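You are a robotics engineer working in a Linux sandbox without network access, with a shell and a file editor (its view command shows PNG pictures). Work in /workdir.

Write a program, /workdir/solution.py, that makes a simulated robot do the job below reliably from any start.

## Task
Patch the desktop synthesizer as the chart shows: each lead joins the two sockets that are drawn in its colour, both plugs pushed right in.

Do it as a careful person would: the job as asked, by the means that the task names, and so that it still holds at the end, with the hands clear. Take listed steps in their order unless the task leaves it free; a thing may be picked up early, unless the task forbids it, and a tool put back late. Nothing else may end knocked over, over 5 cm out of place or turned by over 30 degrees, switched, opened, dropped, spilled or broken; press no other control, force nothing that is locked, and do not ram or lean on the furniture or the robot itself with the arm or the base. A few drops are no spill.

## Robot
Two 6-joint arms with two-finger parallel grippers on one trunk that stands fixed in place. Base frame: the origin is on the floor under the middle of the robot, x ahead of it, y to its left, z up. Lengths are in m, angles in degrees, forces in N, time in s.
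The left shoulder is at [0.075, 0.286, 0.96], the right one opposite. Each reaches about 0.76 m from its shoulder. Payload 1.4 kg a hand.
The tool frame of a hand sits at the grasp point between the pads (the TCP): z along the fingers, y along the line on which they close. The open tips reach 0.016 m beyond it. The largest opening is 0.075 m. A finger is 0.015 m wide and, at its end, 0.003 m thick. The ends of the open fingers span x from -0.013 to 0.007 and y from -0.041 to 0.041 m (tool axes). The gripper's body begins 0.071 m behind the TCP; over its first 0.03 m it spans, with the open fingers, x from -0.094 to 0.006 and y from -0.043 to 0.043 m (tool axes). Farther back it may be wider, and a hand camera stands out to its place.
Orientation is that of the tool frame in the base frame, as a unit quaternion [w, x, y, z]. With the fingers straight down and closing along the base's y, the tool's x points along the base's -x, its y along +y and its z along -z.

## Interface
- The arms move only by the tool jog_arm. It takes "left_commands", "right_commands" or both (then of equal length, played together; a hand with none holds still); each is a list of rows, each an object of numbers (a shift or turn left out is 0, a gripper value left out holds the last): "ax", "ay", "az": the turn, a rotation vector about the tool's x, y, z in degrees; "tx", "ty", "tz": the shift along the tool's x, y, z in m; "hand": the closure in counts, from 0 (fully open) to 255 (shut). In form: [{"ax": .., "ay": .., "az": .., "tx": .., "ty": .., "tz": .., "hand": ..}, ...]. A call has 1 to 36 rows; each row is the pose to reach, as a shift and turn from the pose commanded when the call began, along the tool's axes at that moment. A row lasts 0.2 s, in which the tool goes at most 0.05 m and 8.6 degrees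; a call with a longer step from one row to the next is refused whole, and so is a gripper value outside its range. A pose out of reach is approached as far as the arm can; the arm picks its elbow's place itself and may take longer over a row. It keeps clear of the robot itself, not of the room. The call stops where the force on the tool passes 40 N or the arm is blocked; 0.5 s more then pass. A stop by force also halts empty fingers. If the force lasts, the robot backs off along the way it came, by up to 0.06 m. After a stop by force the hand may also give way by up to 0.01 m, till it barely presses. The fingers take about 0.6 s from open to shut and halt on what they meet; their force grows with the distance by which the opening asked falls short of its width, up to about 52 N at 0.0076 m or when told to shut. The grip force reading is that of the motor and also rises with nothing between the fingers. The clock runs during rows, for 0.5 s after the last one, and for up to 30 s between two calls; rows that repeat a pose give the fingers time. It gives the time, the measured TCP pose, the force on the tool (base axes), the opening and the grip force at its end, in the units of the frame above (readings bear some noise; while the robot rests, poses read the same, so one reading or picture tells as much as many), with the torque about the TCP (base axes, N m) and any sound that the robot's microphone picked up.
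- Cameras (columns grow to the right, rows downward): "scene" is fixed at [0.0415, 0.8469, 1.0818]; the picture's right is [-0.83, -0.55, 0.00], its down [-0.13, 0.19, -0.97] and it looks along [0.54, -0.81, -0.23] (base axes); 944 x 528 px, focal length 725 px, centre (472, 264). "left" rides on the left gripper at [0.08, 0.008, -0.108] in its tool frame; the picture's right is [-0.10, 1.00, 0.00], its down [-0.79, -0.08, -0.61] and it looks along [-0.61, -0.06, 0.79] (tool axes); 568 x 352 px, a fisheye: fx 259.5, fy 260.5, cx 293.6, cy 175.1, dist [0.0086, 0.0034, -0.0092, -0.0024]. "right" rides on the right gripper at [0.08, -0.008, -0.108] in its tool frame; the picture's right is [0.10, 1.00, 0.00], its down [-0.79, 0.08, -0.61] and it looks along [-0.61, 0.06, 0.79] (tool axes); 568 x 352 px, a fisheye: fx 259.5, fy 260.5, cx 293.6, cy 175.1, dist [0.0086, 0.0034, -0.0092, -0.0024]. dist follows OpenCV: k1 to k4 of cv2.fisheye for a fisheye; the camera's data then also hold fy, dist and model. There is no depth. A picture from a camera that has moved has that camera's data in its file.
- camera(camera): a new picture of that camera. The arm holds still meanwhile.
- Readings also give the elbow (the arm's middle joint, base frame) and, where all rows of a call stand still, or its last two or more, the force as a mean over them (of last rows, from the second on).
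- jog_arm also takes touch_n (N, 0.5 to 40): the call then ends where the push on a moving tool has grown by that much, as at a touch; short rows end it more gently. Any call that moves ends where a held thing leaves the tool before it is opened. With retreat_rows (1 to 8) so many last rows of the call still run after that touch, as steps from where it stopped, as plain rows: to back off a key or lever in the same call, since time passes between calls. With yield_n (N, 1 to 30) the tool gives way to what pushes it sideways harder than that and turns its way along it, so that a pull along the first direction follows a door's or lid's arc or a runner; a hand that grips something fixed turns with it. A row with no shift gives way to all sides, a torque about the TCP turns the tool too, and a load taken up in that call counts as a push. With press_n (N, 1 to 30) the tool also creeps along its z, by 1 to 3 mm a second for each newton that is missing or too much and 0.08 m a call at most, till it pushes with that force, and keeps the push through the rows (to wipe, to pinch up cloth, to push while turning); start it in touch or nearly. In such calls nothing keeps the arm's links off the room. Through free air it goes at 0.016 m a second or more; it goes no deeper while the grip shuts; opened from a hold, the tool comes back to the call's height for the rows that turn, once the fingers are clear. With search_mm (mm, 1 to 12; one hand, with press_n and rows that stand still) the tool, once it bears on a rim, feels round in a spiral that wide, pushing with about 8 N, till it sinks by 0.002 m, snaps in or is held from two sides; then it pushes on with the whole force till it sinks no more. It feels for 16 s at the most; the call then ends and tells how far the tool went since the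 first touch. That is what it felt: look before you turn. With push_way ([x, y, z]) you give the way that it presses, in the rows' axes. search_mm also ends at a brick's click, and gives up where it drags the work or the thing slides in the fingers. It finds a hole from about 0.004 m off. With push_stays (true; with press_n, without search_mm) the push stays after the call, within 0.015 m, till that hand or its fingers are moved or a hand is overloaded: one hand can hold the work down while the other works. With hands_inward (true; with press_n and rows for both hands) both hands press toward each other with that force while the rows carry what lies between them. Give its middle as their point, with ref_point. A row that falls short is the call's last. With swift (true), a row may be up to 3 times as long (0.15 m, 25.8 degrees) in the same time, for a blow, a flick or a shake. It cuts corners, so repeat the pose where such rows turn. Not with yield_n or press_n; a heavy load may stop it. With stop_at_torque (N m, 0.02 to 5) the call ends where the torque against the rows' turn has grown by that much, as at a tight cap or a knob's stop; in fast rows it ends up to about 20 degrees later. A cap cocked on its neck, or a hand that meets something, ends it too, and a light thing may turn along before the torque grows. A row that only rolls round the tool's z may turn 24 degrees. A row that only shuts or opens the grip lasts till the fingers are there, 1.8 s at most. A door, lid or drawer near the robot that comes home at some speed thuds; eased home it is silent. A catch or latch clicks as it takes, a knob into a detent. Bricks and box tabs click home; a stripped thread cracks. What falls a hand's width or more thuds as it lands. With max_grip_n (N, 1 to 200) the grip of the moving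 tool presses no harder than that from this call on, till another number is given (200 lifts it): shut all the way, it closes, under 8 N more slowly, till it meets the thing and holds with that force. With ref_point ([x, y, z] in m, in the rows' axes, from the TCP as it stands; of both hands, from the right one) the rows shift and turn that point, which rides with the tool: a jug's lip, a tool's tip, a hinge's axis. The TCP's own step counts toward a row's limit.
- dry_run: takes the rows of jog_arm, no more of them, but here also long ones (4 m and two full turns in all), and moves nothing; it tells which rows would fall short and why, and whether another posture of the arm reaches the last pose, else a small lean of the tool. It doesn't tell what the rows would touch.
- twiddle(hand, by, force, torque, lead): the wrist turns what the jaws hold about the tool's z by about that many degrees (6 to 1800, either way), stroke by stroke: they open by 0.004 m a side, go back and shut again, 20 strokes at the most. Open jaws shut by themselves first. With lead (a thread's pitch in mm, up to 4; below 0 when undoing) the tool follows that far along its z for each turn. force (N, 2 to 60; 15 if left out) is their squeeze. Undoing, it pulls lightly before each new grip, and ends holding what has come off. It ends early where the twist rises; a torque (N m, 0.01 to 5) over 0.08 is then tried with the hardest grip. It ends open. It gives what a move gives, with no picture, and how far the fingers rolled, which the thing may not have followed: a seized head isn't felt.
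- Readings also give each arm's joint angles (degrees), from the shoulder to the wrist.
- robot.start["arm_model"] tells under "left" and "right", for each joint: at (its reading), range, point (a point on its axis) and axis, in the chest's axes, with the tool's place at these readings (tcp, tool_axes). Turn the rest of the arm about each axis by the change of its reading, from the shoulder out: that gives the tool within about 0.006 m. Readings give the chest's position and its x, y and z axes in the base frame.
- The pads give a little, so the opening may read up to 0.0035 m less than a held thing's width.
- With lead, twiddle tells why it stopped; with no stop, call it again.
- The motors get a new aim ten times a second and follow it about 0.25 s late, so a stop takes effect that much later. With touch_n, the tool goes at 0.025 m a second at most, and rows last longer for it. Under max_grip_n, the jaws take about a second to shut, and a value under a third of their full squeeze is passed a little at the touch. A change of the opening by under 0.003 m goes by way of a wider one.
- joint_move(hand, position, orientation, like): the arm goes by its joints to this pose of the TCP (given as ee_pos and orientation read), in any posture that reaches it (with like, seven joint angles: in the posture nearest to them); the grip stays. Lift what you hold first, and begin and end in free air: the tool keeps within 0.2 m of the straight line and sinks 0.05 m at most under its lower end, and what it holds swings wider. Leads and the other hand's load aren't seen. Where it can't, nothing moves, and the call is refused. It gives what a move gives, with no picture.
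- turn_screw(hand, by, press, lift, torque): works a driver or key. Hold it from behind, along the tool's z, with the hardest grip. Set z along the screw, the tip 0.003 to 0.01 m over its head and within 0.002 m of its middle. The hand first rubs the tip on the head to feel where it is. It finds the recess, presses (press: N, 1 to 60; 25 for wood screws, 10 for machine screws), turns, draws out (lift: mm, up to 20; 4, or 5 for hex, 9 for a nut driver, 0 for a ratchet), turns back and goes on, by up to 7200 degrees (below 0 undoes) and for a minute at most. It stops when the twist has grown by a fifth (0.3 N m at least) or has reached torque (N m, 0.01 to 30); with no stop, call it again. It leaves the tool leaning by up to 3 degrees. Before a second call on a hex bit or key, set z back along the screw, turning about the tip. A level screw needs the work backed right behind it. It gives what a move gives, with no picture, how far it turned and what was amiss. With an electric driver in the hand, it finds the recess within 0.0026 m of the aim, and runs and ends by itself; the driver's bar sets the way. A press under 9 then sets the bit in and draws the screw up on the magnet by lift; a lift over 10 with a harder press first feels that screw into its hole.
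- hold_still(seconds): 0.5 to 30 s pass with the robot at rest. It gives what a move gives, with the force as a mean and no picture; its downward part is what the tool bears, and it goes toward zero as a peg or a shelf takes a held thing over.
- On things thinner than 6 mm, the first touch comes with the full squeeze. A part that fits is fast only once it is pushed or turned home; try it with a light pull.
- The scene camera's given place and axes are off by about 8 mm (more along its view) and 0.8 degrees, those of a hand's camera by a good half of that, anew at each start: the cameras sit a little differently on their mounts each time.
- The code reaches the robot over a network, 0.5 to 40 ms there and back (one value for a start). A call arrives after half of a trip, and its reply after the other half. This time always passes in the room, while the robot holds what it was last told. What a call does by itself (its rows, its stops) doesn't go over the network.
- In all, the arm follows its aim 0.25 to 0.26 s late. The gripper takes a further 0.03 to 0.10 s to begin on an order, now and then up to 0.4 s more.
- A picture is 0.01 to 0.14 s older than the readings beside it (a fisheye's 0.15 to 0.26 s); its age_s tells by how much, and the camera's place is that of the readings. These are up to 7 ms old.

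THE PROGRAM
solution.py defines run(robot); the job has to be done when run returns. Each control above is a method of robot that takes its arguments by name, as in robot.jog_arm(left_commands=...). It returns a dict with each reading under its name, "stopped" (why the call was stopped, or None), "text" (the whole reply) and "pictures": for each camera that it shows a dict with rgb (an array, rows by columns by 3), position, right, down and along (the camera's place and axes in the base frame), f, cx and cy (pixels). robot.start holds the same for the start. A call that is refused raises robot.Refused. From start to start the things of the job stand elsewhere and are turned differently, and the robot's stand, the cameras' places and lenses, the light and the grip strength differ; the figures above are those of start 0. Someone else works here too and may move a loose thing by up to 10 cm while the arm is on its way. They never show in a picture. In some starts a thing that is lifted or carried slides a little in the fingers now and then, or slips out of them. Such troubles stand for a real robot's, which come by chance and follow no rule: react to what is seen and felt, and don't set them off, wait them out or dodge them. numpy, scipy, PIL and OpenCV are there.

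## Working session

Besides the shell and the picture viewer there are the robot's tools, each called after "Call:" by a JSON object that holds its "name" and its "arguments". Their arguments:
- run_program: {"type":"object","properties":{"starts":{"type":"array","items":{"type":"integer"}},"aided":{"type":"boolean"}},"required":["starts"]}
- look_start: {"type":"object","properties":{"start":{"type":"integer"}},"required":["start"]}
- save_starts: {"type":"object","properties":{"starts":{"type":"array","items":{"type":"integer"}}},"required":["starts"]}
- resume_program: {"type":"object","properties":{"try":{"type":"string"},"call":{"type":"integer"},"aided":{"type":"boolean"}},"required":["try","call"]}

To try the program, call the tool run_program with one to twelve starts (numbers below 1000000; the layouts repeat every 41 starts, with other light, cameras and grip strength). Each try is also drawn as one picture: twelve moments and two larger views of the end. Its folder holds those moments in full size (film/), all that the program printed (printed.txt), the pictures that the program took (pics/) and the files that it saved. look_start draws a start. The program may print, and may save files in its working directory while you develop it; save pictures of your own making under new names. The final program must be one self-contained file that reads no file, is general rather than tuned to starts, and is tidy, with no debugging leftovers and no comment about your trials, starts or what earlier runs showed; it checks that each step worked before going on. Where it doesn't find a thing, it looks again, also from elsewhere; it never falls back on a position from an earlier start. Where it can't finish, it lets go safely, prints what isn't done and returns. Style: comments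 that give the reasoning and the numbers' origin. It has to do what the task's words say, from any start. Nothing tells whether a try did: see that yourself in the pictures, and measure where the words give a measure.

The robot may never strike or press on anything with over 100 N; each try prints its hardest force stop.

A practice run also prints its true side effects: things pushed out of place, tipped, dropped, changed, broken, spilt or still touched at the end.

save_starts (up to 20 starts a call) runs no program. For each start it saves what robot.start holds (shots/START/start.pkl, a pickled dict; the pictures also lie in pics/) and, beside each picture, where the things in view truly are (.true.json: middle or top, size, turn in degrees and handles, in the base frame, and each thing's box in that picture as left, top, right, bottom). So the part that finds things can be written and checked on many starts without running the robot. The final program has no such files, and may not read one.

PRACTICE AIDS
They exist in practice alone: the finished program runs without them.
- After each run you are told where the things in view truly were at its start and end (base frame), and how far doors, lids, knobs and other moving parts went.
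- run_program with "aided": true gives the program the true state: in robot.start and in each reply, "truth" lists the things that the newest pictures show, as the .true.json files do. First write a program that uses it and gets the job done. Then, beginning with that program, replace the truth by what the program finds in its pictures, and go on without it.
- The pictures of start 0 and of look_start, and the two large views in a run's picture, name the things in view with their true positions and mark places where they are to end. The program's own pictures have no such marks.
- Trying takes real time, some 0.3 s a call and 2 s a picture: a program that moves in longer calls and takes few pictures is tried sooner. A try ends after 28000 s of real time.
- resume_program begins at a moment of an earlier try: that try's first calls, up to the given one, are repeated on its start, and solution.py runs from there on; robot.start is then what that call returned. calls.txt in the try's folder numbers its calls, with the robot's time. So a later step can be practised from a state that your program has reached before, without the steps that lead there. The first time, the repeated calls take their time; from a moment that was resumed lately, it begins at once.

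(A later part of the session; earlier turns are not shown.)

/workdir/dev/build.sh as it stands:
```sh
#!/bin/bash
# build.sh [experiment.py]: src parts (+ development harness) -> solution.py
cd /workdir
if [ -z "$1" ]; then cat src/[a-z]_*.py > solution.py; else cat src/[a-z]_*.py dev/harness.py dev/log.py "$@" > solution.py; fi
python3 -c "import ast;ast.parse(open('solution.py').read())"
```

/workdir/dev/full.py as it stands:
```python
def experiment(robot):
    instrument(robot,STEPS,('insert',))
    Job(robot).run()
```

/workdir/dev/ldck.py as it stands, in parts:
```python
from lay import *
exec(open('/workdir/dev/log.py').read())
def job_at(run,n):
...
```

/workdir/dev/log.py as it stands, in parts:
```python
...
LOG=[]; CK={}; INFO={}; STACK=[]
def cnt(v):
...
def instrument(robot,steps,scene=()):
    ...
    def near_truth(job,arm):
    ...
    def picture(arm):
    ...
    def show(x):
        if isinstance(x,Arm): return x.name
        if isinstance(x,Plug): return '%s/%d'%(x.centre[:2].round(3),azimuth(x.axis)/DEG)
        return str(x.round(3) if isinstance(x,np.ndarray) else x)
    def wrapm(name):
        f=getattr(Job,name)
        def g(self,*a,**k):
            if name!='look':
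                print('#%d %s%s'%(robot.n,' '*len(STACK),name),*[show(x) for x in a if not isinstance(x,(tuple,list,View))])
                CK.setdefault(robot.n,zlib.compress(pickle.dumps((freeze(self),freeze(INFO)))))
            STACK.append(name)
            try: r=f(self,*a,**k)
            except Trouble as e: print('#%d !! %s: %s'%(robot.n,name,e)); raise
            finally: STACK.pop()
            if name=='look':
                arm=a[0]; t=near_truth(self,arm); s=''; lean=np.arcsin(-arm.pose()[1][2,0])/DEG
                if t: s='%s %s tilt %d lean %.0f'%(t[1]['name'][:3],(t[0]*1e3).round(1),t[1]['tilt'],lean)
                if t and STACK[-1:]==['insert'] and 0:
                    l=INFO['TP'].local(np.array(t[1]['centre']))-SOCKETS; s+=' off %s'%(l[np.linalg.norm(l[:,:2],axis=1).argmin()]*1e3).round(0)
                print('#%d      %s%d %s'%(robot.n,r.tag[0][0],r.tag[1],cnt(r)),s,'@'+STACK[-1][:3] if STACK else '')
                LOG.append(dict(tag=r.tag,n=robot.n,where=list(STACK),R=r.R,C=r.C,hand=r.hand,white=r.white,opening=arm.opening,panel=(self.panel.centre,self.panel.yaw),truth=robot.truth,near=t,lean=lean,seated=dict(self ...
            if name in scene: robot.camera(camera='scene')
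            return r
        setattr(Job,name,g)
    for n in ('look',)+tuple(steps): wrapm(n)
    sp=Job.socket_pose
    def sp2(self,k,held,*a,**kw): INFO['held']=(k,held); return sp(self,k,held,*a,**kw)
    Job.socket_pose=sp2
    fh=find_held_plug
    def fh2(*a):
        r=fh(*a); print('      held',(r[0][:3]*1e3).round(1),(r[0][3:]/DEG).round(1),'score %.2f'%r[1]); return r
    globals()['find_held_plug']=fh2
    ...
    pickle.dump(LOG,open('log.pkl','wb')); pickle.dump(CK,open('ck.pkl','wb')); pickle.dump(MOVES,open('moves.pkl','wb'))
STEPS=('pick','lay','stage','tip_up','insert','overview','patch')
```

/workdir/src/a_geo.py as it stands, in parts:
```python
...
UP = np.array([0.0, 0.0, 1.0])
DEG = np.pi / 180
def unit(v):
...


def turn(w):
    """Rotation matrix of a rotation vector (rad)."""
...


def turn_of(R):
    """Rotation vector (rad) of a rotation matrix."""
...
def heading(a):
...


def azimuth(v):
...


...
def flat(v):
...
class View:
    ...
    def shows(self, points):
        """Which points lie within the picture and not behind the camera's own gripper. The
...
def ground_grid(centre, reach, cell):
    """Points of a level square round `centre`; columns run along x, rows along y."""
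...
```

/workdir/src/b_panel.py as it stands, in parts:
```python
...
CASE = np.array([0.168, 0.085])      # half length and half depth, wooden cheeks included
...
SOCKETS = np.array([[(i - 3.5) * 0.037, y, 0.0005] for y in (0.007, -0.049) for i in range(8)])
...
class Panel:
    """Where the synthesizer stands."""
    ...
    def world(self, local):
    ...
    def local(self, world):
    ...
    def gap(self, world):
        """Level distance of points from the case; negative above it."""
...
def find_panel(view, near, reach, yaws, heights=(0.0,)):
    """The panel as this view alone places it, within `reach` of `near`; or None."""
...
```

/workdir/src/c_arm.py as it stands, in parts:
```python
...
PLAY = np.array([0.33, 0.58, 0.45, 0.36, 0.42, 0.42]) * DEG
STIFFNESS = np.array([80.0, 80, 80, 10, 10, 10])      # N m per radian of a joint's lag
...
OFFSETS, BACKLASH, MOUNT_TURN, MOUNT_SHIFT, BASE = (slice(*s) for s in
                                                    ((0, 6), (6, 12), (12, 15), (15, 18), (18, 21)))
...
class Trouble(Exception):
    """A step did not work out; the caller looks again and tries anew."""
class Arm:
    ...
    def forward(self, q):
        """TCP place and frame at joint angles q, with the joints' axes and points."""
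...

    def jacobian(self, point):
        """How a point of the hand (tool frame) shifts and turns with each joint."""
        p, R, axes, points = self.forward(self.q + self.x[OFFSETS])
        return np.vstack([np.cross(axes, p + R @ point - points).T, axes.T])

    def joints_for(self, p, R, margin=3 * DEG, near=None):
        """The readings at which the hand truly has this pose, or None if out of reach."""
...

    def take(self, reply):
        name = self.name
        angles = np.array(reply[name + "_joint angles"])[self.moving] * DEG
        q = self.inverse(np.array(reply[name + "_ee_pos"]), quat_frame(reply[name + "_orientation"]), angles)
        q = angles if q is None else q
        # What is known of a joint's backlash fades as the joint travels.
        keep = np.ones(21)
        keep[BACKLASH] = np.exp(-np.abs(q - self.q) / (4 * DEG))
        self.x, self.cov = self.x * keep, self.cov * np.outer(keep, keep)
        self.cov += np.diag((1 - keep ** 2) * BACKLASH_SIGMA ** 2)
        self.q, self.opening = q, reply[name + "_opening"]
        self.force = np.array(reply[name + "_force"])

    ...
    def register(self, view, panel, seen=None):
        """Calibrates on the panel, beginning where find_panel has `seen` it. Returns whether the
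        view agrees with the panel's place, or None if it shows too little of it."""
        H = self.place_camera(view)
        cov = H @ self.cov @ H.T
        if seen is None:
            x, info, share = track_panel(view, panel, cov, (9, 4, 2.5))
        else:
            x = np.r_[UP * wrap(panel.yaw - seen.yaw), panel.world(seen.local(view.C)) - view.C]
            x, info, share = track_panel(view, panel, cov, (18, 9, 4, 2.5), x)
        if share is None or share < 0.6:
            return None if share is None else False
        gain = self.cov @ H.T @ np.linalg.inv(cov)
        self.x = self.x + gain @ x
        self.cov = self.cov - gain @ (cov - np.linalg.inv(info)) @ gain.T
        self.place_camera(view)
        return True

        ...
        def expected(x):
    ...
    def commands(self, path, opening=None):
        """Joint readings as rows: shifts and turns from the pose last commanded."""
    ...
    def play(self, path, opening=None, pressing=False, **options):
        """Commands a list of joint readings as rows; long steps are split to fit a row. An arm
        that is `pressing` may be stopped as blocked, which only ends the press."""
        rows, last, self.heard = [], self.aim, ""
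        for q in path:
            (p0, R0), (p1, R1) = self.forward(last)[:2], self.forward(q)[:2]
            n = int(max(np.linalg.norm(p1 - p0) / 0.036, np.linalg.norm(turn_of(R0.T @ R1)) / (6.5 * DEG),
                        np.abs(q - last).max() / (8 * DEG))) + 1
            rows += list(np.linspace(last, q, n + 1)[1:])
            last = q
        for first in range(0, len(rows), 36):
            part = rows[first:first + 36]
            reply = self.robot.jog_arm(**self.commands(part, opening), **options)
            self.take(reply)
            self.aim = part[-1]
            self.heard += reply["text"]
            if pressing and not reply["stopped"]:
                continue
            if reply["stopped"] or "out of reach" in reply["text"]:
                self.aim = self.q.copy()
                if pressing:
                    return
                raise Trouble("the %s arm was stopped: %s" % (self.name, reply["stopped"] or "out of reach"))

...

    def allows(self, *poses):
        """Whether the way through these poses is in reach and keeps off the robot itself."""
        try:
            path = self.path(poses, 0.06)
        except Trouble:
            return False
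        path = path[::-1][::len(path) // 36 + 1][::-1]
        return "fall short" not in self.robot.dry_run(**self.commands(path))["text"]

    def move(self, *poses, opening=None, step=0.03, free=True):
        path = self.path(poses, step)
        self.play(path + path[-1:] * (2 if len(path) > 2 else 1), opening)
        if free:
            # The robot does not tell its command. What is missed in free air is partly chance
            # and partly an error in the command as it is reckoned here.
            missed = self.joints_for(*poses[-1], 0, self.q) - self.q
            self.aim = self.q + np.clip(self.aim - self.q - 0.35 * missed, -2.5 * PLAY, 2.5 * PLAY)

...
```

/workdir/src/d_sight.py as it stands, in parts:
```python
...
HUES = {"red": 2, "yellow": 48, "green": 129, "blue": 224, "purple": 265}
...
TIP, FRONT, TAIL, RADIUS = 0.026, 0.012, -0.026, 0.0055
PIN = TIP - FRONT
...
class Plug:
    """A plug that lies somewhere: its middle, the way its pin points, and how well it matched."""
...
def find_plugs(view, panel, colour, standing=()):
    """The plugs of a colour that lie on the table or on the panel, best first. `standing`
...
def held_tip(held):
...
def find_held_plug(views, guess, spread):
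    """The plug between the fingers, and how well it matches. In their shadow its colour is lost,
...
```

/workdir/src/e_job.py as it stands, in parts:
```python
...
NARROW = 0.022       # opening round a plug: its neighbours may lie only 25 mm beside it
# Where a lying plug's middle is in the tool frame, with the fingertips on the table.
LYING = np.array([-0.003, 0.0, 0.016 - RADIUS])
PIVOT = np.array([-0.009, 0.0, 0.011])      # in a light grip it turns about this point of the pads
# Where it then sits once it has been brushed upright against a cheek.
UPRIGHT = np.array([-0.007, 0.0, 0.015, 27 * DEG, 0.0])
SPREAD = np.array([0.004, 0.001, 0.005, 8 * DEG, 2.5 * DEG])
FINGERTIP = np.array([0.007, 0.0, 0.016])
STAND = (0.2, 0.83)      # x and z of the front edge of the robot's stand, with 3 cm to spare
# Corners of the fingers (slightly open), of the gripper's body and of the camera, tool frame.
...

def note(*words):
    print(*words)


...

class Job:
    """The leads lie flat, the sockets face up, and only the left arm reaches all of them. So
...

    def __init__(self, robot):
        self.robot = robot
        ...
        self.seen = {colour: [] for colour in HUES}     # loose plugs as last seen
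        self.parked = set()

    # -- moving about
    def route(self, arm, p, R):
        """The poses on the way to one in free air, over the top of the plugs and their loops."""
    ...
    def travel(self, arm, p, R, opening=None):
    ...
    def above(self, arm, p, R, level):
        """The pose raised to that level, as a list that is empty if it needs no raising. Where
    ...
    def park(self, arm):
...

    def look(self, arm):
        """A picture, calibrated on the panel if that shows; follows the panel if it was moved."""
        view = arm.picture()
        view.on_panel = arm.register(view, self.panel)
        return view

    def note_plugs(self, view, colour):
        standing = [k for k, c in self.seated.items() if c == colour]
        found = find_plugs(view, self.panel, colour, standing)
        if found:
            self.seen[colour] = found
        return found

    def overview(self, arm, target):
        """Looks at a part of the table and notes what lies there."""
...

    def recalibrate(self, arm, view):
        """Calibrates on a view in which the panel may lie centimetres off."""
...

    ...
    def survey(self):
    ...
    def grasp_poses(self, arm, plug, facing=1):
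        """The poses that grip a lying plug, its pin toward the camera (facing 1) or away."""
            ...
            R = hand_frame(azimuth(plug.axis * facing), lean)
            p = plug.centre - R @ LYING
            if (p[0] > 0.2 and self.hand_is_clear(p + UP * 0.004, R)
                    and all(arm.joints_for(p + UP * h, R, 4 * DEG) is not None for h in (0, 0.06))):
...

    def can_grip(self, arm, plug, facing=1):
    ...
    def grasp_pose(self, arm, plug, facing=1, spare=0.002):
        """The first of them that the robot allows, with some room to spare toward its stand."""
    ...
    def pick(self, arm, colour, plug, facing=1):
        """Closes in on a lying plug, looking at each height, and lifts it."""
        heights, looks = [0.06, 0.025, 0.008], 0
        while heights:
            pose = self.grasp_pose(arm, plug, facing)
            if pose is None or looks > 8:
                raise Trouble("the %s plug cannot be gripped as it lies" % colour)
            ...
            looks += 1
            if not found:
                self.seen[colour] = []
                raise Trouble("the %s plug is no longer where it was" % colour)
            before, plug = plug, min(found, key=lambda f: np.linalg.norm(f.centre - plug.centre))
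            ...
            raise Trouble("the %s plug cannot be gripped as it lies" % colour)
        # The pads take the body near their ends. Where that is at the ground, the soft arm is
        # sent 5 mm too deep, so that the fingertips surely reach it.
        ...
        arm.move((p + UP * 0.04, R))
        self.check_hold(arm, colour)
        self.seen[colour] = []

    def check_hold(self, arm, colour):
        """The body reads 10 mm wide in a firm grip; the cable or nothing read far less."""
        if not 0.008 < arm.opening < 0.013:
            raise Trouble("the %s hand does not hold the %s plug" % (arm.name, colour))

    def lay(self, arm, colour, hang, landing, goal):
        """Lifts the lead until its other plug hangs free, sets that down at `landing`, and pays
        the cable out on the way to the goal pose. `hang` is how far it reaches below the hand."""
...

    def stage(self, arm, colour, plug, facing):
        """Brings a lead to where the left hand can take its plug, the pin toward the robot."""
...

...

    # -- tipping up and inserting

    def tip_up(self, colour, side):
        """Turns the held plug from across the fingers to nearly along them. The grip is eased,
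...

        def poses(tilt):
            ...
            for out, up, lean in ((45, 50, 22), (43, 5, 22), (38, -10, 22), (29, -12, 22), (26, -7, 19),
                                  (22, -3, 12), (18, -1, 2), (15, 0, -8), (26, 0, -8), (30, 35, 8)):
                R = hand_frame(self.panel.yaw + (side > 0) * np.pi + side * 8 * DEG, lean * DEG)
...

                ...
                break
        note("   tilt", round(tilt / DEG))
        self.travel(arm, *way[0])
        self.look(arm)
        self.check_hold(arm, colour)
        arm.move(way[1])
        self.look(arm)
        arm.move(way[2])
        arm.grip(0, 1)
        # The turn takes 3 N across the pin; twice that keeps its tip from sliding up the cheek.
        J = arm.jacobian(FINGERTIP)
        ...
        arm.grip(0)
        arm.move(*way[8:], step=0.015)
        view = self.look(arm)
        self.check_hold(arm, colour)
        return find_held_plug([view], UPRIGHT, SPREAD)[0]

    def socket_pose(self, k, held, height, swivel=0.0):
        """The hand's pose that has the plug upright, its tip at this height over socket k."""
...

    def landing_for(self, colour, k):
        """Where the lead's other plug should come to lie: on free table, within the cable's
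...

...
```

View /workdir/tmp/a.png

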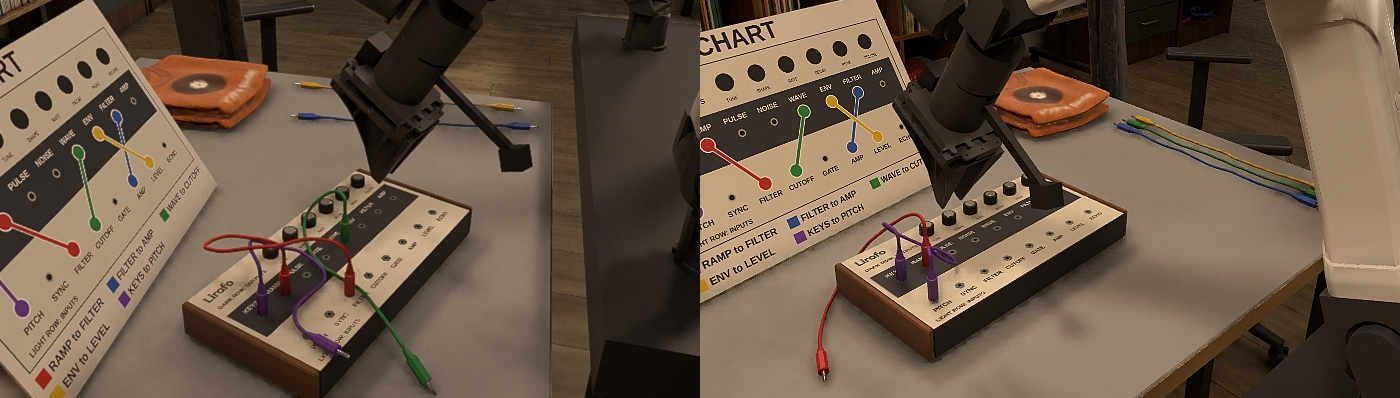

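```bash
cd /workdir; python3 - <<'EOF'
s=open('src/c_arm.py').read()
s=s.replace('''    def jacobian(self, point):
        """How a point of the hand (tool frame) shifts and turns with each joint."""
        p, R, axes, points = self.forward(self.q + self.x[OFFSETS])
        return np.vstack([np.cross(axes, p + R @ point - points).T, axes.T])
''','''    def jacobian(self, point, q=None):
        """How a point of the hand (tool frame) shifts and turns with each joint."""
        p, R, axes, points = self.forward((self.q if q is None else q) + self.x[OFFSETS])
        return np.vstack([np.cross(axes, p + R @ point - points).T, axes.T])
''')
s=s.replace('''    def take(self, reply):
''','''    def take(self, reply, loaded=False):
''')
s=s.replace('''        # What is known of a joint's backlash fades as the joint travels.
        keep = np.ones(21)
        keep[BACKLASH] = np.exp(-np.abs(q - self.q) / (4 * DEG))
''','''        # What is known of a joint's backlash fades as the joint travels or its load changes.
        keep = np.ones(21)
        keep[BACKLASH] = np.exp(-np.abs(q - self.q) / (4 * DEG) - 0.3 * loaded)
''')
s=s.replace('''            self.take(reply)
            self.aim = part[-1]''','''            self.take(reply, pressing)
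            self.aim = part[-1]''')
s=s.replace('''            if pressing and not reply["stopped"]:
                continue
''','')
s=s.replace('''        if share is None or share < 0.6:
            return None if share is None else False
''','''        if share is None or share < (0.4 if seen is None else 0.6):      # cables hide some edges
            return None if share is None else False
''')
a=s.index('    def allows(self'); b=s.index('    def move(self')
s=s[:a]+'''    def allows(self, *poses, then=()):
        """Whether the way through these poses, and `then` these joint commands, are in reach and
        keep off the robot itself."""
        try:
            path = self.path(poses, 0.06)
        except Trouble:
            return False
        path = path[::-1][::len(path) // 30 + 1][::-1] + list(then)
        return "fall short" not in self.robot.dry_run(**self.commands(path))["text"]

'''+s[b:]
open('src/c_arm.py','w').write(s)
EOF
cat > src/e_pin.py <<'EOF'


# ---------------------------------------------------------------- a plug on its way into a socket

FINGERTIP = np.array([0.007, 0.0, 0.016])      # its corner on the camera's side, tool frame
PUSH = 20.0                                    # N; a plug that stands upright snaps in at less


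def note(*words):
    print(*words)


class Pin:
    """The held plug's pin over socket k. Its tip's place is reckoned from the socket's mouth, in
    the panel's axes.

    Seen from the tip, the arm yields 5 to 9 mm for each newton. So a force is made by adding to
    the command what that force bends the joints; the hand then keeps its attitude."""

    def __init__(self, arm, panel, k, held):
        self.arm, self.panel, self.k, self.tip = arm, panel, k, held_tip(held)
        self.J = np.kron(np.eye(2), panel.R.T) @ arm.jacobian(self.tip)
        # The way from which each joint comes. Those of shoulder and wrist that swing the tip
        # sideways come from opposite sides, so that the run-up stays near the socket.
        self.way = np.where(self.shift(-UP) < 0, -1, 1)
        self.way[4] = -self.way[0] * np.sign(self.J[:3, 0] @ self.J[:3, 4])
        p, R = arm.pose()
        self.over = arm.joints_for(p - panel.R @ self.place(), R, 0, arm.q)
        if self.over is None:
            raise Trouble("socket %d is out of reach" % k)
        self.over = self.over + self.way * PLAY      # the command that puts the tip on the mouth

    def shift(self, by, turned=(0, 0, 0)):
        return np.linalg.solve(self.J, np.r_[by, turned])

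    def press(self, force, wobble=0.0, rows=2):
        """Additions to a command that press down with this force, circled by a sideways one."""
        circle = [heading(i * np.pi / 4) * min(1, i / 3, (rows - 1 - i) / 3) for i in range(rows)]
        return (wobble * np.array(circle) - UP * force) @ self.J[:3] / STIFFNESS

    def place(self):
        p, R = self.arm.pose()
        return self.panel.local(p + R @ self.tip) - SOCKETS[self.k]

    def where(self):
        self.view = self.arm.picture()
        self.view.on_panel = self.arm.register(self.view, self.panel)
        if not 0.008 < self.arm.opening < 0.013:
            raise Trouble("the plug has left the fingers")
        return self.place()

    def hover(self, place, gain):
        """Brings the tip to a place just over the panel. The joints stick and slip by several
        millimetres, but after the same run-up they stop within 1 mm of the same place."""
        goal, lift, back = self.over + self.shift(place), self.shift(UP * 0.014), self.way * PLAY
        self.arm.play([self.arm.q + 1.5 * lift] * 2 + [goal + a * lift - b * back for a, b in (
            (1, 0), (1, 4), (1, 4), (1, 2), (1, 0), (0.66, 0), (0.33, 0), (0, 0), (0, 0))])
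        at = self.where()
        self.over = self.over + gain * self.shift(place - at)
        return at

    def land(self, height, wobble):
        start, down = self.arm.aim, self.shift(-UP * max(height, 0))
        forces = [self.press(0, 0, 1), self.press(2, 0, 1), self.press(4), self.press(5, wobble, 20 if wobble else 1)]
        self.arm.play([start + down / 2, *(start + down + np.vstack(forces))], pressing=True)
        return self.where()

    def measure(self):
        """The camera tells the way to the tip better than how far off it is; a touch on the flat
        between the rows of sockets tells that."""
        at = self.land(self.hover(np.array([0, 0.014 if self.k > 7 else -0.014, 0.008]), 1)[2], 0)
        if abs(at[2]) > 0.006:
            raise Trouble("the pin does not meet the panel where it should")
        p, R = self.arm.pose()
        sight = p + R @ self.tip - self.view.C
        sight = sight * at[2] / sight[2]
        self.tip, self.over = self.tip - sight @ R, self.over + self.shift(sight @ self.panel.R)
        note("      touch", (at * 1e3).round(1), "tip", (self.tip * 1e3).round(1))

    def find_hole(self):
        """Sets the tip down where the hole most likely is, until it drops in. With a wobble, the
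        socket's funnel takes it from 2.4 mm off; each miss rules that much out."""
        places = ground_grid(np.zeros(3), 0.012, 0.0005)
        chance = (1 + ((places[..., :2] / [0.002, 0.003]) ** 2).sum(-1)) ** -2
        for _ in range(12):
            goal = places.reshape(-1, 3)[cv2.GaussianBlur(chance, (0, 0), 3).argmax()]
            at = self.hover(goal + UP * 0.0035, 0.6)
            note("      hover", (at * 1e3).round(1), "goal", (goal * 1e3).round(1))
            if np.linalg.norm(flat(at - goal)) < 0.0022:
                at = self.land(at[2], 2)
                note("      landed", (at * 1e3).round(1))
                if at[2] < -0.0025:
                    return
                chance *= np.where(np.linalg.norm(flat(places - at), axis=-1) < 0.0024, 0.1, 1)
        raise Trouble("the pin does not find socket %d" % self.k)

    def grip_higher(self, by):
        """Leaves the plug standing in the socket and takes it farther up."""
        arm = self.arm
        p, R = arm.pose()
        arm.grip(0.017)
        arm.move((p + UP * by, R), free=False)
        arm.grip(0)
        self.tip = (p + R @ self.tip - arm.pose()[0]) @ arm.pose()[1]

    def push_home(self):
        """The pin drops in by half its length; the rest takes a push, and a plug that stands
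        within some 7 degrees of upright. So the hand tries several leans until it snaps in."""
        arm, upright = self.arm, self.arm.pose()[1]
        for lean in np.array([0, 0, -6, 6, -12, 12, 0]) * DEG:
            turned = turn_of(upright @ turn([0, -lean, 0]) @ arm.pose()[1].T) @ self.panel.R
            home = arm.q + self.shift(-UP * (PIN + self.place()[2]), turned)
            for forces in ((self.press(7), self.press(10), self.press(13, 1, 8)), (self.press(16), self.press(PUSH, 1.5, 12))):
                arm.play(home + np.vstack(forces), pressing=True)
                snapped = "snap" in arm.heard
                if snapped:
                    break
            note("      pushed", round(lean / DEG), snapped, arm.force)
            # Under load the links bend more than the readings tell, so it is eased for a look.
            arm.play([arm.q + self.press(2)[0]] * 3, pressing=True)
            at = self.where()
            fingers = at[2] + (arm.pose()[1] @ (FINGERTIP - self.tip))[2]
            note("      depth", (at * 1e3).round(1), "fingers %.1f" % (fingers * 1e3))
            if at[2] < (0.002 if snapped else 0.0008) - PIN:
                return
            if fingers < 0.002:
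                self.grip_higher(PIN + at[2] + 0.004)
        raise Trouble("the plug does not go home in socket %d" % self.k)
EOF
git -C /workdir status >/dev/null 2>&1 || true
python3 - <<'EOF'
s=open('/workdir/src/e_job.py').read()
a=s.index('def note('); b=s.index('class Job:')
s=s[:a]+s[b:]
s=s.replace("FINGERTIP = np.array([0.007, 0.0, 0.016])\n","")
s=s.replace("LYING = np.array([-0.003, 0.0, 0.016 - RADIUS])","LYING = np.array([-0.001, 0.0, 0.016 - RADIUS])")
s=s.replace("UPRIGHT = np.array([-0.007, 0.0, 0.015, 27 * DEG, 0.0])","UPRIGHT = np.array([-0.008, 0.0, 0.015, 30 * DEG, 0.0])")
a=s.index("    def look(self, arm):"); b=s.index("    def note_plugs")
s=s[:a]+'''    def look(self, arm):
        """A picture, calibrated on the panel if that shows. Follows the panel if it was moved."""
        view = arm.picture()
        view.on_panel = arm.register(view, self.panel)
        if view.on_panel is False:
            seen = find_panel(view, self.panel.centre, 0.13, self.panel.yaw + np.arange(-30, 31, 4) * DEG)
            if seen is not None and np.abs(seen.world(SOCKETS) - self.panel.world(SOCKETS)).max() > 0.01:
                note("panel moved", seen.centre - self.panel.centre)
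                self.panel = Panel(np.r_[seen.centre[:2], self.panel.centre[2]], seen.yaw)
            elif seen is not None:
                view.on_panel = arm.register(view, self.panel, seen)
        return view

'''+s[b:]
a=s.index("    def note_plugs"); b=s.index("    def overview")
s=s[:a]+'''    def sockets_of(self, colour):
        return [k for k, c in self.seated.items() if c == colour]

    def note_plugs(self, view, colour):
        found = find_plugs(view, self.panel, colour, self.sockets_of(colour))
        if found:
            self.seen[colour] = found
        return found

'''+s[b:]
s=s.replace('''    def recalibrate(self''','''    def search(self, colour):
        """Looks over the table until a loose plug of this colour shows that a hand can grip:
        first where one is expected, then round the case, then among the leads."""
        self.seen[colour], found = [], []
        round_case = [self.panel.world([x, y, 0]) for x, y in ((0, -0.13), (-0.2, -0.06), (0.2, -0.06), (0, 0.03))]
        if self.sockets_of(colour):
            sights = [(self.left, target) for target in self.expected[colour] + round_case]
        else:
            leads = [np.array([x, y, 0]) for x, y in ((0.3, -0.15), (0.32, 0.0), (0.32, -0.33), (0.55, -0.15))]
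            sights = [(self.left if t[1] > 0.05 else self.right, t) for t in self.expected[colour] + leads + round_case]
        for arm, target in sights:
            view = self.overview(arm, target)
            found = found if view is None else self.note_plugs(view, colour)
            if any(self.can_grip(*grip) for grip in self.grips(colour, found)):
                return

    def recalibrate(self''')
s=s.replace('''        self.parked = set()
''','''        self.expected = {colour: [] for colour in HUES}     # and where they were last left
        self.parked = set()
''')
# grasp
s=s.replace('''            p = plug.centre - R @ LYING
''','''            p = plug.centre - R @ LYING + 0.006 * plug.axis[2] * unit(flat(plug.axis))
''')
a=s.index("        # The pads take the body near their ends."); b=s.index("    def check_hold")
s=s[:a]+'''        # The soft arm is sent 5 mm too deep, so that the fingertips surely reach the table.
        p, R = pose
        arm.move((p - UP * 0.0055, R), step=0.01, free=False)
        arm.grip(0)
        self.seen[colour] = []
        arm.move((p + UP * 0.04, R))
        self.check_hold(arm, colour)

'''+s[b:]
s=s.replace('''            if not found:
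                self.seen[colour] = []
                raise''','''            if not found:
                raise''')
s=s.replace('''        heights, looks = [0.06, 0.025, 0.008], 0
        while heights:
''','''        heights, looks = [0.06, 0.025, 0.008], 0
        while heights:
            self.expected[colour] = [plug.centre]
''')
a=s.index("    def stage(self"); b=s.index("    # -- tipping up and inserting")
s=s[:a]+'''    def free_place(self, arm, colour, facing):
        """Where this arm can lay a plug so that the left hand can take it: (plug, pose)."""
        room = self.map.room(self.panel, colour)
        spots = self.map.points[::3, ::3].reshape(-1, 3)
        near = self.panel.world([CASE[0] + 0.09, -0.1, 0])
        worth = np.minimum(room(spots), 0.07) - 0.12 * np.linalg.norm(flat(spots - near), axis=1)
        for spot, way in itertools.product(spots[np.argsort(-worth)[:300]], (180, 105, -105)):
            laid = Plug(spot + UP * RADIUS, heading(way * DEG), 1)
            pose = next(self.grasp_poses(arm, laid, facing), None)
            if pose and spot[0] > 0.26 and self.can_grip(self.left, laid):
                return laid, pose
        raise Trouble("no free place for the %s lead" % colour)

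    def stage(self, arm, colour, plug, facing):
        """Brings a loose lead to where the left hand can take its plug."""
        laid, (p, R) = self.free_place(arm, colour, facing)
        ways = np.array([heading(azimuth(-laid.axis) + a) for a in np.arange(-70, 71, 10) * DEG])
        room = self.map.room(self.panel, colour)
        lanes = room(laid.centre + ways[:, None] * np.linspace(0.08, 0.24, 5)[:, None]).min(1)
        way = ways[np.argmax(np.minimum(lanes, 0.05) - 0.02 * ways @ laid.axis)]
        self.pick(arm, colour, plug, facing)
        self.lay(arm, colour, 0.335, laid.centre + 0.22 * way, (p + UP * 0.03, R))
        arm.move((p - UP * 0.001, R), step=0.01, free=False)
        arm.grip(NARROW)
        arm.move((p + UP * 0.06, R))
        self.seen[colour] = [laid]

    def grips(self, colour, plugs):
        """The ways to take one of these plugs, best first: (arm, plug, facing). A lead that is
        plugged in at one end cannot be handed over."""
        ways = [(self.left, 1)] + [(self.right, 1), (self.left, -1), (self.right, -1)] * (not self.sockets_of(colour))
        return [(arm, plug, facing) for arm, facing in ways for plug in plugs]

    def take(self, colour):
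        """Gets a loose plug of this colour into the left hand, the pin toward the camera."""
        for _ in range(4):
            for looked in (False, True):
                if looked:
                    self.search(colour)
                grip = next((g for g in self.grips(colour, self.seen[colour]) if self.grasp_pose(*g, 0.008)), None)
                if grip:
                    break
            else:
                return False
            arm, plug, facing = grip
            if arm is self.left and facing == 1:
                self.pick(arm, colour, plug)
                return True
            self.stage(arm, colour, plug, facing)
        return False

    def put_down(self, arm, colour):
        """Lays whatever the hand still holds on the free table, and lets go."""
        p, R = arm.pose()
        if arm.opening < 0.003:
            arm.grip(NARROW)
        arm.move(*self.above(arm, p, R, p[2] + 0.04), step=0.015)
        if arm.opening < 0.015:
            if self.sockets_of(colour):
                laid = self.landing_for(colour, self.sockets_of(colour)[0], 0.17)
                p, R = next(self.grasp_poses(arm, laid))
            else:
                laid, (p, R) = self.free_place(arm, colour, 1)
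            self.expected[colour] = [laid.centre]
            self.travel(arm, p + UP * 0.04, R)
            arm.move((p + UP * 0.02, R), free=False)      # an upright plug then just touches
            arm.grip(NARROW)
            arm.move((p + UP * 0.07, R))

'''+s[b:]
# tip_up
s=s.replace('''        note("   tilt", round(tilt / DEG))
        self.travel(arm, *way[0])
        self.look(arm)
        self.check_hold(arm, colour)
''','''        note("   tilt", round(tilt / DEG))
        panel = self.panel
        self.travel(arm, *way[0])
        self.look(arm)
        self.check_hold(arm, colour)
        if self.panel is not panel:
            return self.tip_up(colour, side)
        self.expected[colour] = [way[0][0]]
''')
s=s.replace('''        arm.move(*way[8:], step=0.015)
        view = self.look(arm)
        self.check_hold(arm, colour)
        return find_held_plug([view], UPRIGHT, SPREAD)[0]
''','''        self.check_hold(arm, colour)
        views = []
        for poses in (way[8:10], way[10:]):
            arm.move(*poses, step=0.015)
            views.append(self.look(arm))
        held, match = find_held_plug(views, UPRIGHT, SPREAD)
        if match < 0.25 or held[3] > 46 * DEG:
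            raise Trouble("the %s plug has not turned upright" % colour)
        return held
''')
s=s.replace("(26, 0, -8), (30, 35, 8)):","(26, 0, -8), (45, 25, 8),\n                                  (45, 50, 22)):")
a=s.index("    def landing_for")
s=s[:a]+'''    def swivel_for(self, k, held):
        """How far the hand turns about the plug at socket k. Near the robot the camera has to
        go aside, since even the command that makes the push must keep off the stand."""
        arm = self.left
        for swivel in np.array([0, 20, -20, 40, -40, 60, -60, 80, -80]) * DEG:
            home = self.socket_pose(k, held, -PIN, swivel)
            q = arm.joints_for(*home, 6 * DEG)
            if q is not None and arm.joints_for(*self.socket_pose(k, held, 0.06, swivel)) is not None:
                push = -UP * 1.15 * PUSH @ arm.jacobian(held_tip(held), q)[:3] / STIFFNESS
                if arm.allows(*self.route(arm, *home), then=[q + push / 2, q + push]):
                    return swivel
        raise Trouble("socket %d is out of reach" % k)

    def landing_for(self, colour, k, reach):
        """Where the lead's other plug should come to lie: on free table, this far from socket k,
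        with no standing plug in the cable's way, and pointing so that the left hand can take it."""
        room, socket = self.map.room(self.panel, colour), self.panel.world(SOCKETS[k])
        others = self.panel.world(SOCKETS[[j for j in self.seated if j != k]])
        best = (-1, None)
        for a in np.arange(-190, 11, 6) * DEG:
            way = heading(self.panel.yaw + a)
            laid = Plug(np.r_[(socket + way * reach)[:2], self.panel.table + RADIUS], way, 1)
            lane = socket + way * np.linspace(0.03, 0.12, 10)[:, None]
            clear = np.linalg.norm(flat(lane[:, None] - others), axis=-1).min(initial=0.05)
            worth = min(room(laid.centre[None])[0], self.panel.gap(laid.centre) - 0.04, 0.08) + 0.6 * clear
            if worth > best[0] and all(self.can_grip(self.left, Plug(laid.centre, turn(UP * d) @ way, 1))
                                       for d in np.array([0, -20, 20]) * DEG):
                best = (worth, laid)
        if best[1] is None:
            raise Trouble("no free place for the %s lead" % colour)
        return best[1]

    def insert(self, colour, k, held, swivel):
        arm, panel, views = self.left, self.panel, []
        self.expected[colour] = self.expected[colour][-1:] + [panel.world(SOCKETS[k])]
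        for height in (0.055, 0.03):
            self.travel(arm, *self.socket_pose(k, held, height, swivel))
            views.append(self.look(arm))
            self.check_hold(arm, colour)
            if self.panel is not panel:
                return self.insert(colour, k, held, self.swivel_for(k, held))
        # It may have slid in the fingers on the way.
        held, match = find_held_plug(views, held, SPREAD * [0.8, 1, 0.8, 0.3, 1])
        if match < 0.3:
            raise Trouble("the %s plug has turned in the fingers" % colour)
        arm.move(self.socket_pose(k, held, 0.025, swivel))
        pin = Pin(arm, panel, k, held)
        pin.measure()
        pin.find_hole()
        pin.push_home()
        self.seated[k] = colour
        self.back_off()

    def back_off(self):
        """Lets go of a seated plug and draws the fingers back, away from its cable."""
        arm = self.left
        arm.grip(NARROW)
        p, R = arm.pose()
        arm.move((p - R[:, 2] * 0.03 + UP * 0.015, R), (p - R[:, 2] * 0.06 + UP * 0.05, R), step=0.015, free=False)
        self.look(arm)

    def plug_in(self, colour, k):
        """Seats a loose plug of this colour in socket k."""
        if not self.take(colour):
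            raise Trouble("no %s plug found that can be gripped" % colour)
        fixed = self.sockets_of(colour)
        # A lead that is plugged in reaches only the nearer cheek.
        held = self.tip_up(colour, np.sign(SOCKETS[fixed[0]][0]) if fixed else 1)
        swivel = self.swivel_for(k, held)
        if not fixed:
            landing = self.landing_for(colour, k, 0.21).centre
            self.lay(self.left, colour, 0.25, landing, self.socket_pose(k, held, 0.055, swivel))
            self.expected[colour] = [landing]
        self.insert(colour, k, held, swivel)

    def patch(self, colour):
        troubles = 0
        while troubles < 6 and len(self.sockets_of(colour)) < 2:
            try:
                self.plug_in(colour, next(k for k in self.chart[colour] if k not in self.seated))
            except Trouble:
                troubles += 1
                for arm in (self.left, self.right):
                    if arm not in self.parked:
                        self.put_down(arm, colour)
                self.seen[colour] = []

    def run(self):
        self.survey()
        for colour in sorted(self.chart, key=self.chart.get):
            self.patch(colour)
        self.park(self.left)
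'''
open('/workdir/src/f_job.py','w').write(s)
import os; os.remove('/workdir/src/e_job.py')
s=open('/workdir/dev/log.py').read()
s=s.replace("STEPS=('pick','lay','stage','tip_up','insert','overview','patch')","STEPS=('pick','lay','stage','tip_up','insert','overview','plug_in','put_down')")
a=s.index("            if name=='look':\n                arm=a[0]"); b=s.index("            if name in scene")
s=s[:a]+"            if name=='look': logview(self,a[0],r)\n"+s[b:]
s=s.replace("    def wrapm(name):",'''    def logview(self,arm,r):
        INFO['job']=None; t=near_truth(self,arm); s=''; lean=np.arcsin(-arm.pose()[1][2,0])/DEG
        if t: s='%s %s tilt %d lean %.0f'%(t[1]['name'][:3],(t[0]*1e3).round(1),t[1]['tilt'],lean)
        print('#%d      %s%d %s'%(robot.n,r.tag[0][0],r.tag[1],cnt(r)),s,'@'+STACK[-1][:3] if STACK else '')
        LOG.append(dict(tag=r.tag,n=robot.n,where=list(STACK),R=r.R,C=r.C,hand=r.hand,white=r.white,opening=arm.opening,panel=(self.panel.centre,self.panel.yaw),truth=robot.truth,near=t,lean=lean,seated=dict(getattr(self,'seated',{}))))
    wh=Pin.where
    def wh2(self):
        r=wh(self); logview(self,self.arm,self.view); return r
    Pin.where=wh2
    def wrapm(name):''')
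a=s.index("    sp=Job.socket_pose"); b=s.index("    fh=find_held_plug")
s=s[:a]+s[b:]
s=s.replace("        if isinstance(x,Plug): return","        if isinstance(x,float): return '%.2f'%x\n        if isinstance(x,np.ndarray) and len(x)==5: return ''\n        if isinstance(x,Plug): return")
open('/workdir/dev/log.py','w').write(s)
EOF
cat > dev/q.sh <<'EOF'
#!/bin/bash
# q.sh RUN [first [count]]: one line for each step
for d in /workdir/runs/$1*; do echo "== $(basename $d)"; python3 /workdir/dev/brief.py $d | tail -n +${2:-1} | head -n ${3:-90} | cut -c1-${W:-330}; done
EOF
cat > dev/brief.py <<'EOF'
import sys,re
out=[]; last=''
def add(t):
    if not out: out.append('')
    out[-1]+=' '+t
sq=lambda t: re.sub(r'\s+',' ',t).replace('[ ','[').replace(' ]',']').strip()
rnd=lambda t: re.sub(r'-?\d+\.\d*',lambda m:'%d'%round(float(m.group())),t)
for l in open(sys.argv[1]+'/printed.txt'):
    l=l.rstrip(); t=sq(l)
    if not t or re.match(r'(red|yellow|green|blue|purple) \[|chart',t) or re.search(r'dry |heard: snap|hover|reached|^tilt|stops so far',t): continue
    m=re.match(r'#\d+ ([lr]\d+) ',t)
    if m:
        mm=re.search(r'(\[.*\]) tilt (\d+) lean (-?\d+)',t); last=m.group(1)+(rnd(mm.group(1))+'t%s/%s'%mm.group(2,3) if mm else '')
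        if 'OFF' in t: add('OFF:'+m.group(1))
        continue
    if re.match(r'#\d+ plug_in',t): out.append(t.replace('plug_in ',''))
    elif '!! plug_in' in t: continue
    elif '!!' in t: add('{'+last+'} '+t[:90]); out.append('  ')
    elif re.match(r'#\d+ (stage|lay|overview|put_down|pick|tip_up|insert)',t):
        w=t.split(); add({'stage':'ST','lay':'lay','overview':'ov','put_down':'DOWN','pick':'pick'+w[2][0],'tip_up':'{'+last+'} tip','insert':w[0]+'ins'+(w[-1] if w[-1]!='0.00' else '')}[w[1]]+(w[4]+w[5] if w[1]=='pick' else ''))
    elif t.startswith('held'):
        m=re.match(r'held (\[.*?\]) \[(\S+) .*score (\S+)',t); add('{%s} h%s%s s%s'%(last,rnd(m.group(1)),rnd(m.group(2)),m.group(3)[1:]))
    elif t.startswith('touch'): add('T'+re.search(r' (\S+)\] tip',t).group(1))
    elif t.startswith('landed'): add('L'+rnd(t[7:]))
    elif t.startswith('pushed'): w=t.split(); add('P%s%s%s'%(w[1],'+' if w[2]=='True' else '-',rnd(w[-1][:-1])))
    elif t.startswith('depth'): add('d'+re.search(r' (\S+)\]',t).group(1)+'f'+rnd(t.split()[-1]))
    elif t.startswith('|#'): add('<'+re.sub(r'stopped in row \d+ \((left|right) hand\): |; the commanded.*|approached as far as the arm can','',t[1:])[:70]+'>')
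    else: out.append('  '+t[:150])
print('\n'.join(o for o in out if o.strip()))
EOF
dev/build.sh dev/full.py
```

```text
(no output)
```

Call:
{"name": "run_program", "arguments": {"starts": [5,2], "aided": true}}

```text
start 5: the program ran to its end; ended at 1202 s after 888 calls; force stops 0; side effects: pat yellow b on the floor; picture: runs/039_start5/film.png
truly, at the start (base frame, m): red patch lead middle [0.449, -0.035, 0.743]; red patch plug middle [0.279, -0.086, 0.745], turned -69.0 degrees; red patch plug middle [0.62, 0.016, 0.745], turned 111.0 degrees; blue patch lead middle [0.414, -0.142, 0.743]; blue patch plug middle [0.238, -0.171, 0.745], turned -76.0 degrees; blue patch plug middle [0.589, -0.112, 0.745], turned 103.0 degrees; green patch lead middle [0.445, -0.21, 0.743]; green patch plug middle [0.267, -0.21, 0.745], turned -84.0 degrees; green patch plug middle [0.623, -0.21, 0.745], turned 94.0 degrees; yellow patch lead middle [0.445, -0.235, 0.743]; yellow patch plug middle [0.267, -0.235, 0.745], turned -84.0 degrees; yellow patch plug middle [0.623, -0.235, 0.745], turned 95.0 degrees; purple patch lead middle [0.445, -0.26, 0.743]; purple patch plug middle [0.267, -0.26, 0.745], turned -84.0 degrees; purple patch plug middle [0.623, -0.26, 0.745], turned 95.0 degrees; desktop synthesizer middle [0.427, 0.277, 0.767], turned -109.0 degrees
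truly, at the end (base frame, m): red patch lead middle [0.428, 0.363, 0.807]; red patch plug middle [0.465, 0.362, 0.794], turned -19.0 degrees; red patch plug middle [0.4, 0.346, 0.794], turned -153.0 degrees; blue patch lead middle [0.401, 0.167, 0.851]; blue patch plug middle [0.403, 0.188, 0.794], turned -60.0 degrees; blue patch plug middle [0.362, 0.242, 0.795], turned 2.0 degrees; green patch lead middle [0.415, 0.176, 0.802]; green patch plug middle [0.428, 0.258, 0.797], turned -45.0 degrees; green patch plug middle [0.311, 0.113, 0.755], turned 152.0 degrees; yellow patch lead middle [0.165, 0.085, 0.07]; purple patch lead middle [0.479, 0.384, 0.818]; purple patch plug middle [0.478, 0.397, 0.797], turned -128.0 degrees; purple patch plug middle [0.425, 0.416, 0.794], turned -150.0 degrees; desktop synthesizer middle [0.427, 0.278, 0.767], turned -110.0 degrees

start 2: the program ran to its end; ended at 1084 s after 769 calls; force stops 0; side effects: none; picture: runs/039_start2/film.png
truly, at the start (base frame, m): red patch lead middle [0.517, -0.058, 0.743]; red patch plug middle [0.346, -0.006, 0.745], turned -102.0 degrees; red patch plug middle [0.687, -0.109, 0.745], turned 77.0 degrees; blue patch lead middle [0.545, -0.185, 0.743]; blue patch plug middle [0.367, -0.185, 0.745], turned -85.0 degrees; blue patch plug middle [0.723, -0.185, 0.745], turned 94.0 degrees; green patch lead middle [0.545, -0.21, 0.743]; green patch plug middle [0.367, -0.21, 0.745], turned -84.0 degrees; green patch plug middle [0.723, -0.21, 0.745], turned 94.0 degrees; yellow patch lead middle [0.545, -0.235, 0.743]; yellow patch plug middle [0.367, -0.235, 0.745], turned -84.0 degrees; yellow patch plug middle [0.723, -0.235, 0.745], turned 95.0 degrees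; purple patch lead middle [0.545, -0.26, 0.743]; purple patch plug middle [0.367, -0.26, 0.745], turned -84.0 degrees; purple patch plug middle [0.723, -0.26, 0.745], turned 95.0 degrees; desktop synthesizer middle [0.558, 0.255, 0.767], turned -86.0 degrees
truly, at the end (base frame, m): red patch lead middle [0.581, 0.343, 0.837]; red patch plug middle [0.56, 0.348, 0.794], turned 2.0 degrees; red patch plug middle [0.506, 0.308, 0.794], turned -76.0 degrees; blue patch lead middle [0.551, 0.178, 0.815]; blue patch plug middle [0.572, 0.164, 0.795], turned 87.0 degrees; blue patch plug middle [0.513, 0.197, 0.794], turned 137.0 degrees; green patch lead middle [0.538, 0.191, 0.799]; green patch plug middle [0.567, 0.237, 0.794], turned -66.0 degrees; green patch plug middle [0.474, 0.25, 0.788], turned -41.0 degrees; yellow patch lead middle [0.596, 0.098, 0.791]; yellow patch plug middle [0.57, 0.201, 0.794], turned -39.0 degrees; yellow patch plug middle [0.52, -0.019, 0.746], turned 101.0 degrees; purple patch lead middle [0.56, 0.357, 0.814]; purple patch plug middle [0.557, 0.385, 0.794], turned 5.0 degrees; purple patch plug middle [0.501, 0.381, 0.794], turned 98.0 degrees; desktop synthesizer middle [0.558, 0.255, 0.767], turned -86.0 degrees
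```

```bash
cd /workdir; dev/q.sh 039
```

```text
== 039_start2
 ov
#22 purple 0 ST pickr[0.356-0.244]/-178 lay pickl[0.420.075]/180 {l8[-2 -1 19]t68/-0} tip {l12[-3 2 10]t17/23} h[-5 0 13]20 s.25 lay #80ins {l14[-3 0 10]t6/20} h[-5 0 12]18 s.50 T-3.1 L[0 -1 -7] P0+13 d-13.1f2
#100 purple 8 ov pickl[0.3910.307]/-172 {l24[-2 -1 18]t63/0} tip {l28[-9 -1 13]t11/22} h[-10 0 13]33 s.49 #133ins {l30[-10 0 12]t1/33} h[-10 0 13]34 s.52 T-0.9 L[0 0 -4] P0+12 d-13.7f0
#153 red 1 pickl[0.355-0.003]/160 {l39[-5 5 21]t90/0} tip {l43[-10 1 14]t18/23} h[-10 0 13]34 s.40 lay #188ins {l45[-10 0 14]t0/35} h[-10 0 13]34 s.52 T-0.8 L[0 -1 -7] P0+12 d-13.5f0
#208 red 10 ov pickl[0.4970.506]/170 {l55[-1 0 21]t90/0} tip {l59[-10 -1 16]t12/22} h[-10 0 15]33 s.47 #241ins {l61[-10 0 14]t1/33} h[-10 0 14]34 s.47 T-0.6 L[0 0 -5] P0+11 d-13.8f1
#261 green 4 ST pickr[0.356-0.195]/-179 lay pickl[0.4350.06]/180 {l70[-1 2 26]t90/1} tip {l74[-7 1 16]t14/23} h[-7 0 16]26 s.33 lay #320ins {l76[-7 -1 16]t2/26} h[-7 0 17]25 s.50 T-1.6 L[0 -1 -7] P0+12 d-13.6f6
#340 green 11 ov pickl[0.3990.189]/160 {l86[-2 -1 18]t68/-0} tip {l90[-9 1 17]t18/22} h[-9 0 16]32 s.31 #373ins {l91[-17 -2 22]t9/32} #375 !! insert: the left hand does not hold the green plug
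   DOWN
#377 green 11 ov ov ov ov ov ov DOWN
#390 green 11 ov ov ov ov ov ov DOWN
#403 green 11 ov ov ov ov ov ov DOWN
#416 green 11 ov ov ov ov ov ov DOWN
#429 green 11 ov ov ov ov ov ov DOWN
#442 yellow 5 ST pickr[0.352-0.219]/-176 lay pickl[0.480.]/180 {l124[2 1 20]t90/16} tip {l128[-8 1 16]t16/23} h[-9 0 16]31 s.32 lay #500ins {l130[-9 0 16]t1/32} h[-9 0 15]32 s.45 T-0.7 L[0 -1 -7] P0+12 d-13.5f3
#520 yellow 14 ov pickl[0.3920.165]/150 {l140[-3 0 21]t72/0} tip <#547 the held thing left the tool> {l142[0 1 7]t50/23} #548 !! tip_up: the left hand does not hold the yellow plug
   DOWN
#550 yellow 14 ov ov ov ov ov DOWN
#561 yellow 14 ov ov ov ov ov DOWN
#572 yellow 14 ov ov ov ov ov DOWN
#583 yellow 14 ov ov ov ov ov DOWN
#594 yellow 14 ov ov ov ov ov DOWN
#605 blue 6 ST pickr[0.355-0.171]/-179 lay pickl[0.4350.015]/180 {l170[0 0 19]t90/0} tip <#654 the held thing left the tool> {l172[1 1 10]t69/23} #655 !! tip_up: the left hand does not hold the blue plug
   DOWN
#657 blue 6 ov pickl[0.4740.075]/51 {l176[1 2 18]t90/-0} tip {l180[-9 1 14]t17/23} h[-9 0 13]32 s.37 lay #694ins {l182[-9 0 13]t0/33} h[-9 -1 13]31 s.44 T-0.8 L[1 0 -7] P0+19 d-12.6f2
#715 blue 13 ov pickl[0.3830.158]/-161 {l192[-3 -1 20]t73/-0} tip {l196[-8 0 12]t16/23} h[-9 0 13]31 s.40 #748ins {l198[-8 1 12]t1/32} h[-9 0 14]31 s.45 T-1.8 L[0 0 -6] P0+13 d-13.7f0 <#765 left hand out of reach, : row 1 (row 1: the arm can't take that p>
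  calls 769
== 039_start5
 ov
#18 purple 0 ST pickr[0.271-0.258]/-179 lay pickl[0.270.075]/180 {l7[-1 -1 20]t90/0} tip {l11[-8 -1 16]t8/22} h[-10 0 18]30 s.50 lay #78ins {l13[-11 0 18]t2/31} h[-9 0 17]31 s.54 T-0.9 L[0 -1 -6] P0+21 d-13.6f4
#99 purple 8 ov pickl[0.3280.462]/165 {l23[1 5 16]t67/-0} tip {l27[-11 -3 16]t13/22} h[-9 0 14]34 s.42 #132ins {l29[-11 1 15]t1/33} h[-10 0 14]35 s.56 T-0.5 L[0 0 -4] P0+12 d-13.5f1
#152 red 1 pickl[0.28-0.086]/-163 {l38[1 4 22]t90/0} tip {l42[-7 0 16]t6/22} h[-8 0 16]28 s.51 lay #188ins {l44[-9 1 15]t1/28} h[-8 0 15]30 s.54 T-0.5 L[0 -1 -6] P0+12 d-13.5f4
#208 red 10 ov pickl[0.2950.394]/179 {l54[-1 3 20]t68/0} tip {l58[-11 -2 16]t14/21} h[-9 0 13]33 s.43 #241ins {l60[-11 0 15]t1/33} h[-10 0 15]35 s.60 T-0.7 L[0 1 -3] P0+10 d-13.6f1
#261 green 4 ST pickr[0.27-0.208]/-179 lay pickl[0.270.075]/180 {l69[-1 2 21]t80/0} tip {l73[-5 -2 14]t2/22} h[-7 0 16]26 s.46 lay #322ins {l75[-7 0 14]t2/26} h[-7 0 15]24 s.48 T-1.1 L[-1 0 -6] P0+19 d-13.5f5
#343 green 11 ov pickl[0.2640.333]/159 {l85[-2 1 19]t73/0} tip <#371 the held thing left the tool> {l87[1 -1 7]t52/22} #372 !! tip_up: the left hand does not hold the green plug
   DOWN
#374 green 11 ov pickl[0.3080.088]/158 {l91[2 1 22]t57/0} tip <#400 the held thing left the tool> {l93[5 0 10]t50/22} #402 !! tip_up: the left hand does not hold the green plug
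   DOWN
#404 green 11 ov pickl[0.3080.078]/156 {l97[1 0 20]t68/0} tip <#430 the held thing left the tool> {l99[3 0 8]t54/22} #432 !! tip_up: the left hand does not hold the green plug
   DOWN
#434 green 11 ov pickl[0.320.084]/146 {l103[2 1 20]t63/0} tip <#460 the held thing left the tool> {l105[4 -1 8]t55/22} #462 !! tip_up: the left hand does not hold the green plug
   DOWN
#464 green 11 ov pickl[0.3080.091]/148 {l109[-4 0 21]t65/-0} tip <#490 the held thing left the tool> {l111[-1 2 8]t52/21} #492 !! tip_up: the left hand does not hold the green plug
   DOWN
#494 green 11 ov pickl[0.3250.07]/155 {l116[-1 -1 23]t59/0} tip <#523 the held thing left the tool> {l118[2 2 12]t51/22} #525 !! tip_up: the left hand does not hold the green plug
   DOWN
#527 yellow 5 ST pickr[0.27-0.233]/-177 lay pickl[0.270.015]/180 {l121[-6 -1 26]t75/0} tip {l125[-7 2 11]t1/22} h[-6 0 11]24 s.51 lay <#587 left hand out of reach, : row 9 (row 9: the arm would meet the ro> {l125[-7 2 11]t1/22} #587 !! lay: the left arm was stopped: out of reach
   DOWN
#592 yellow 5 ov pickl[0.257-0.042]/153 {l129[-5 2 21]t90/-8} tip {l133[-9 1 18]t8/22} h[-9 -1 18]30 s.48 lay <#639 left hand out of reach, : row 7 (row 7: the arm would meet the ro> {l133[-9 1 18]t8/22} #639 !! lay: the left arm was stopped: out of reach
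   DOWN
#644 yellow 5 ov pickl[0.2610.035]/110 {l138[5 2 25]t88/1} tip <#679 the held thing left the tool> {l140[0 2 10]t66/22} #680 !! tip_up: the left hand does not hold the yellow plug
   DOWN
#682 yellow 5 ov <#683 heard: thud, thud> ov ov ov ov ov ov ov ov DOWN
#703 yellow 5 ov ov ov ov ov ov ov ov ov DOWN
#724 yellow 5 ov ov ov ov ov ov ov ov ov DOWN
#745 blue 6 ST pickr[0.241-0.17]/-170 lay pickl[0.2850.015]/180 {l158[-2 0 19]t90/0} tip {l162[-10 2 16]t9/22} h[-9 0 15]30 s.48 lay #812ins {l164[-9 0 16]t1/30} h[-9 0 16]32 s.48 T-1. L[0 -1 -4] P0+9 d-13.6f3
#832 blue 13 ov pickl[0.3070.014]/-167 {l174[-2 -1 21]t90/0} tip {l178[-9 2 16]t8/22} h[-9 0 16]30 s.51 #867ins-0.35 {l180[-9 0 15]t1/30} h[-10 0 17]31 s.33 T-2. L[-1 0 -4] P0+9 d-13.1f3
  calls 888
```

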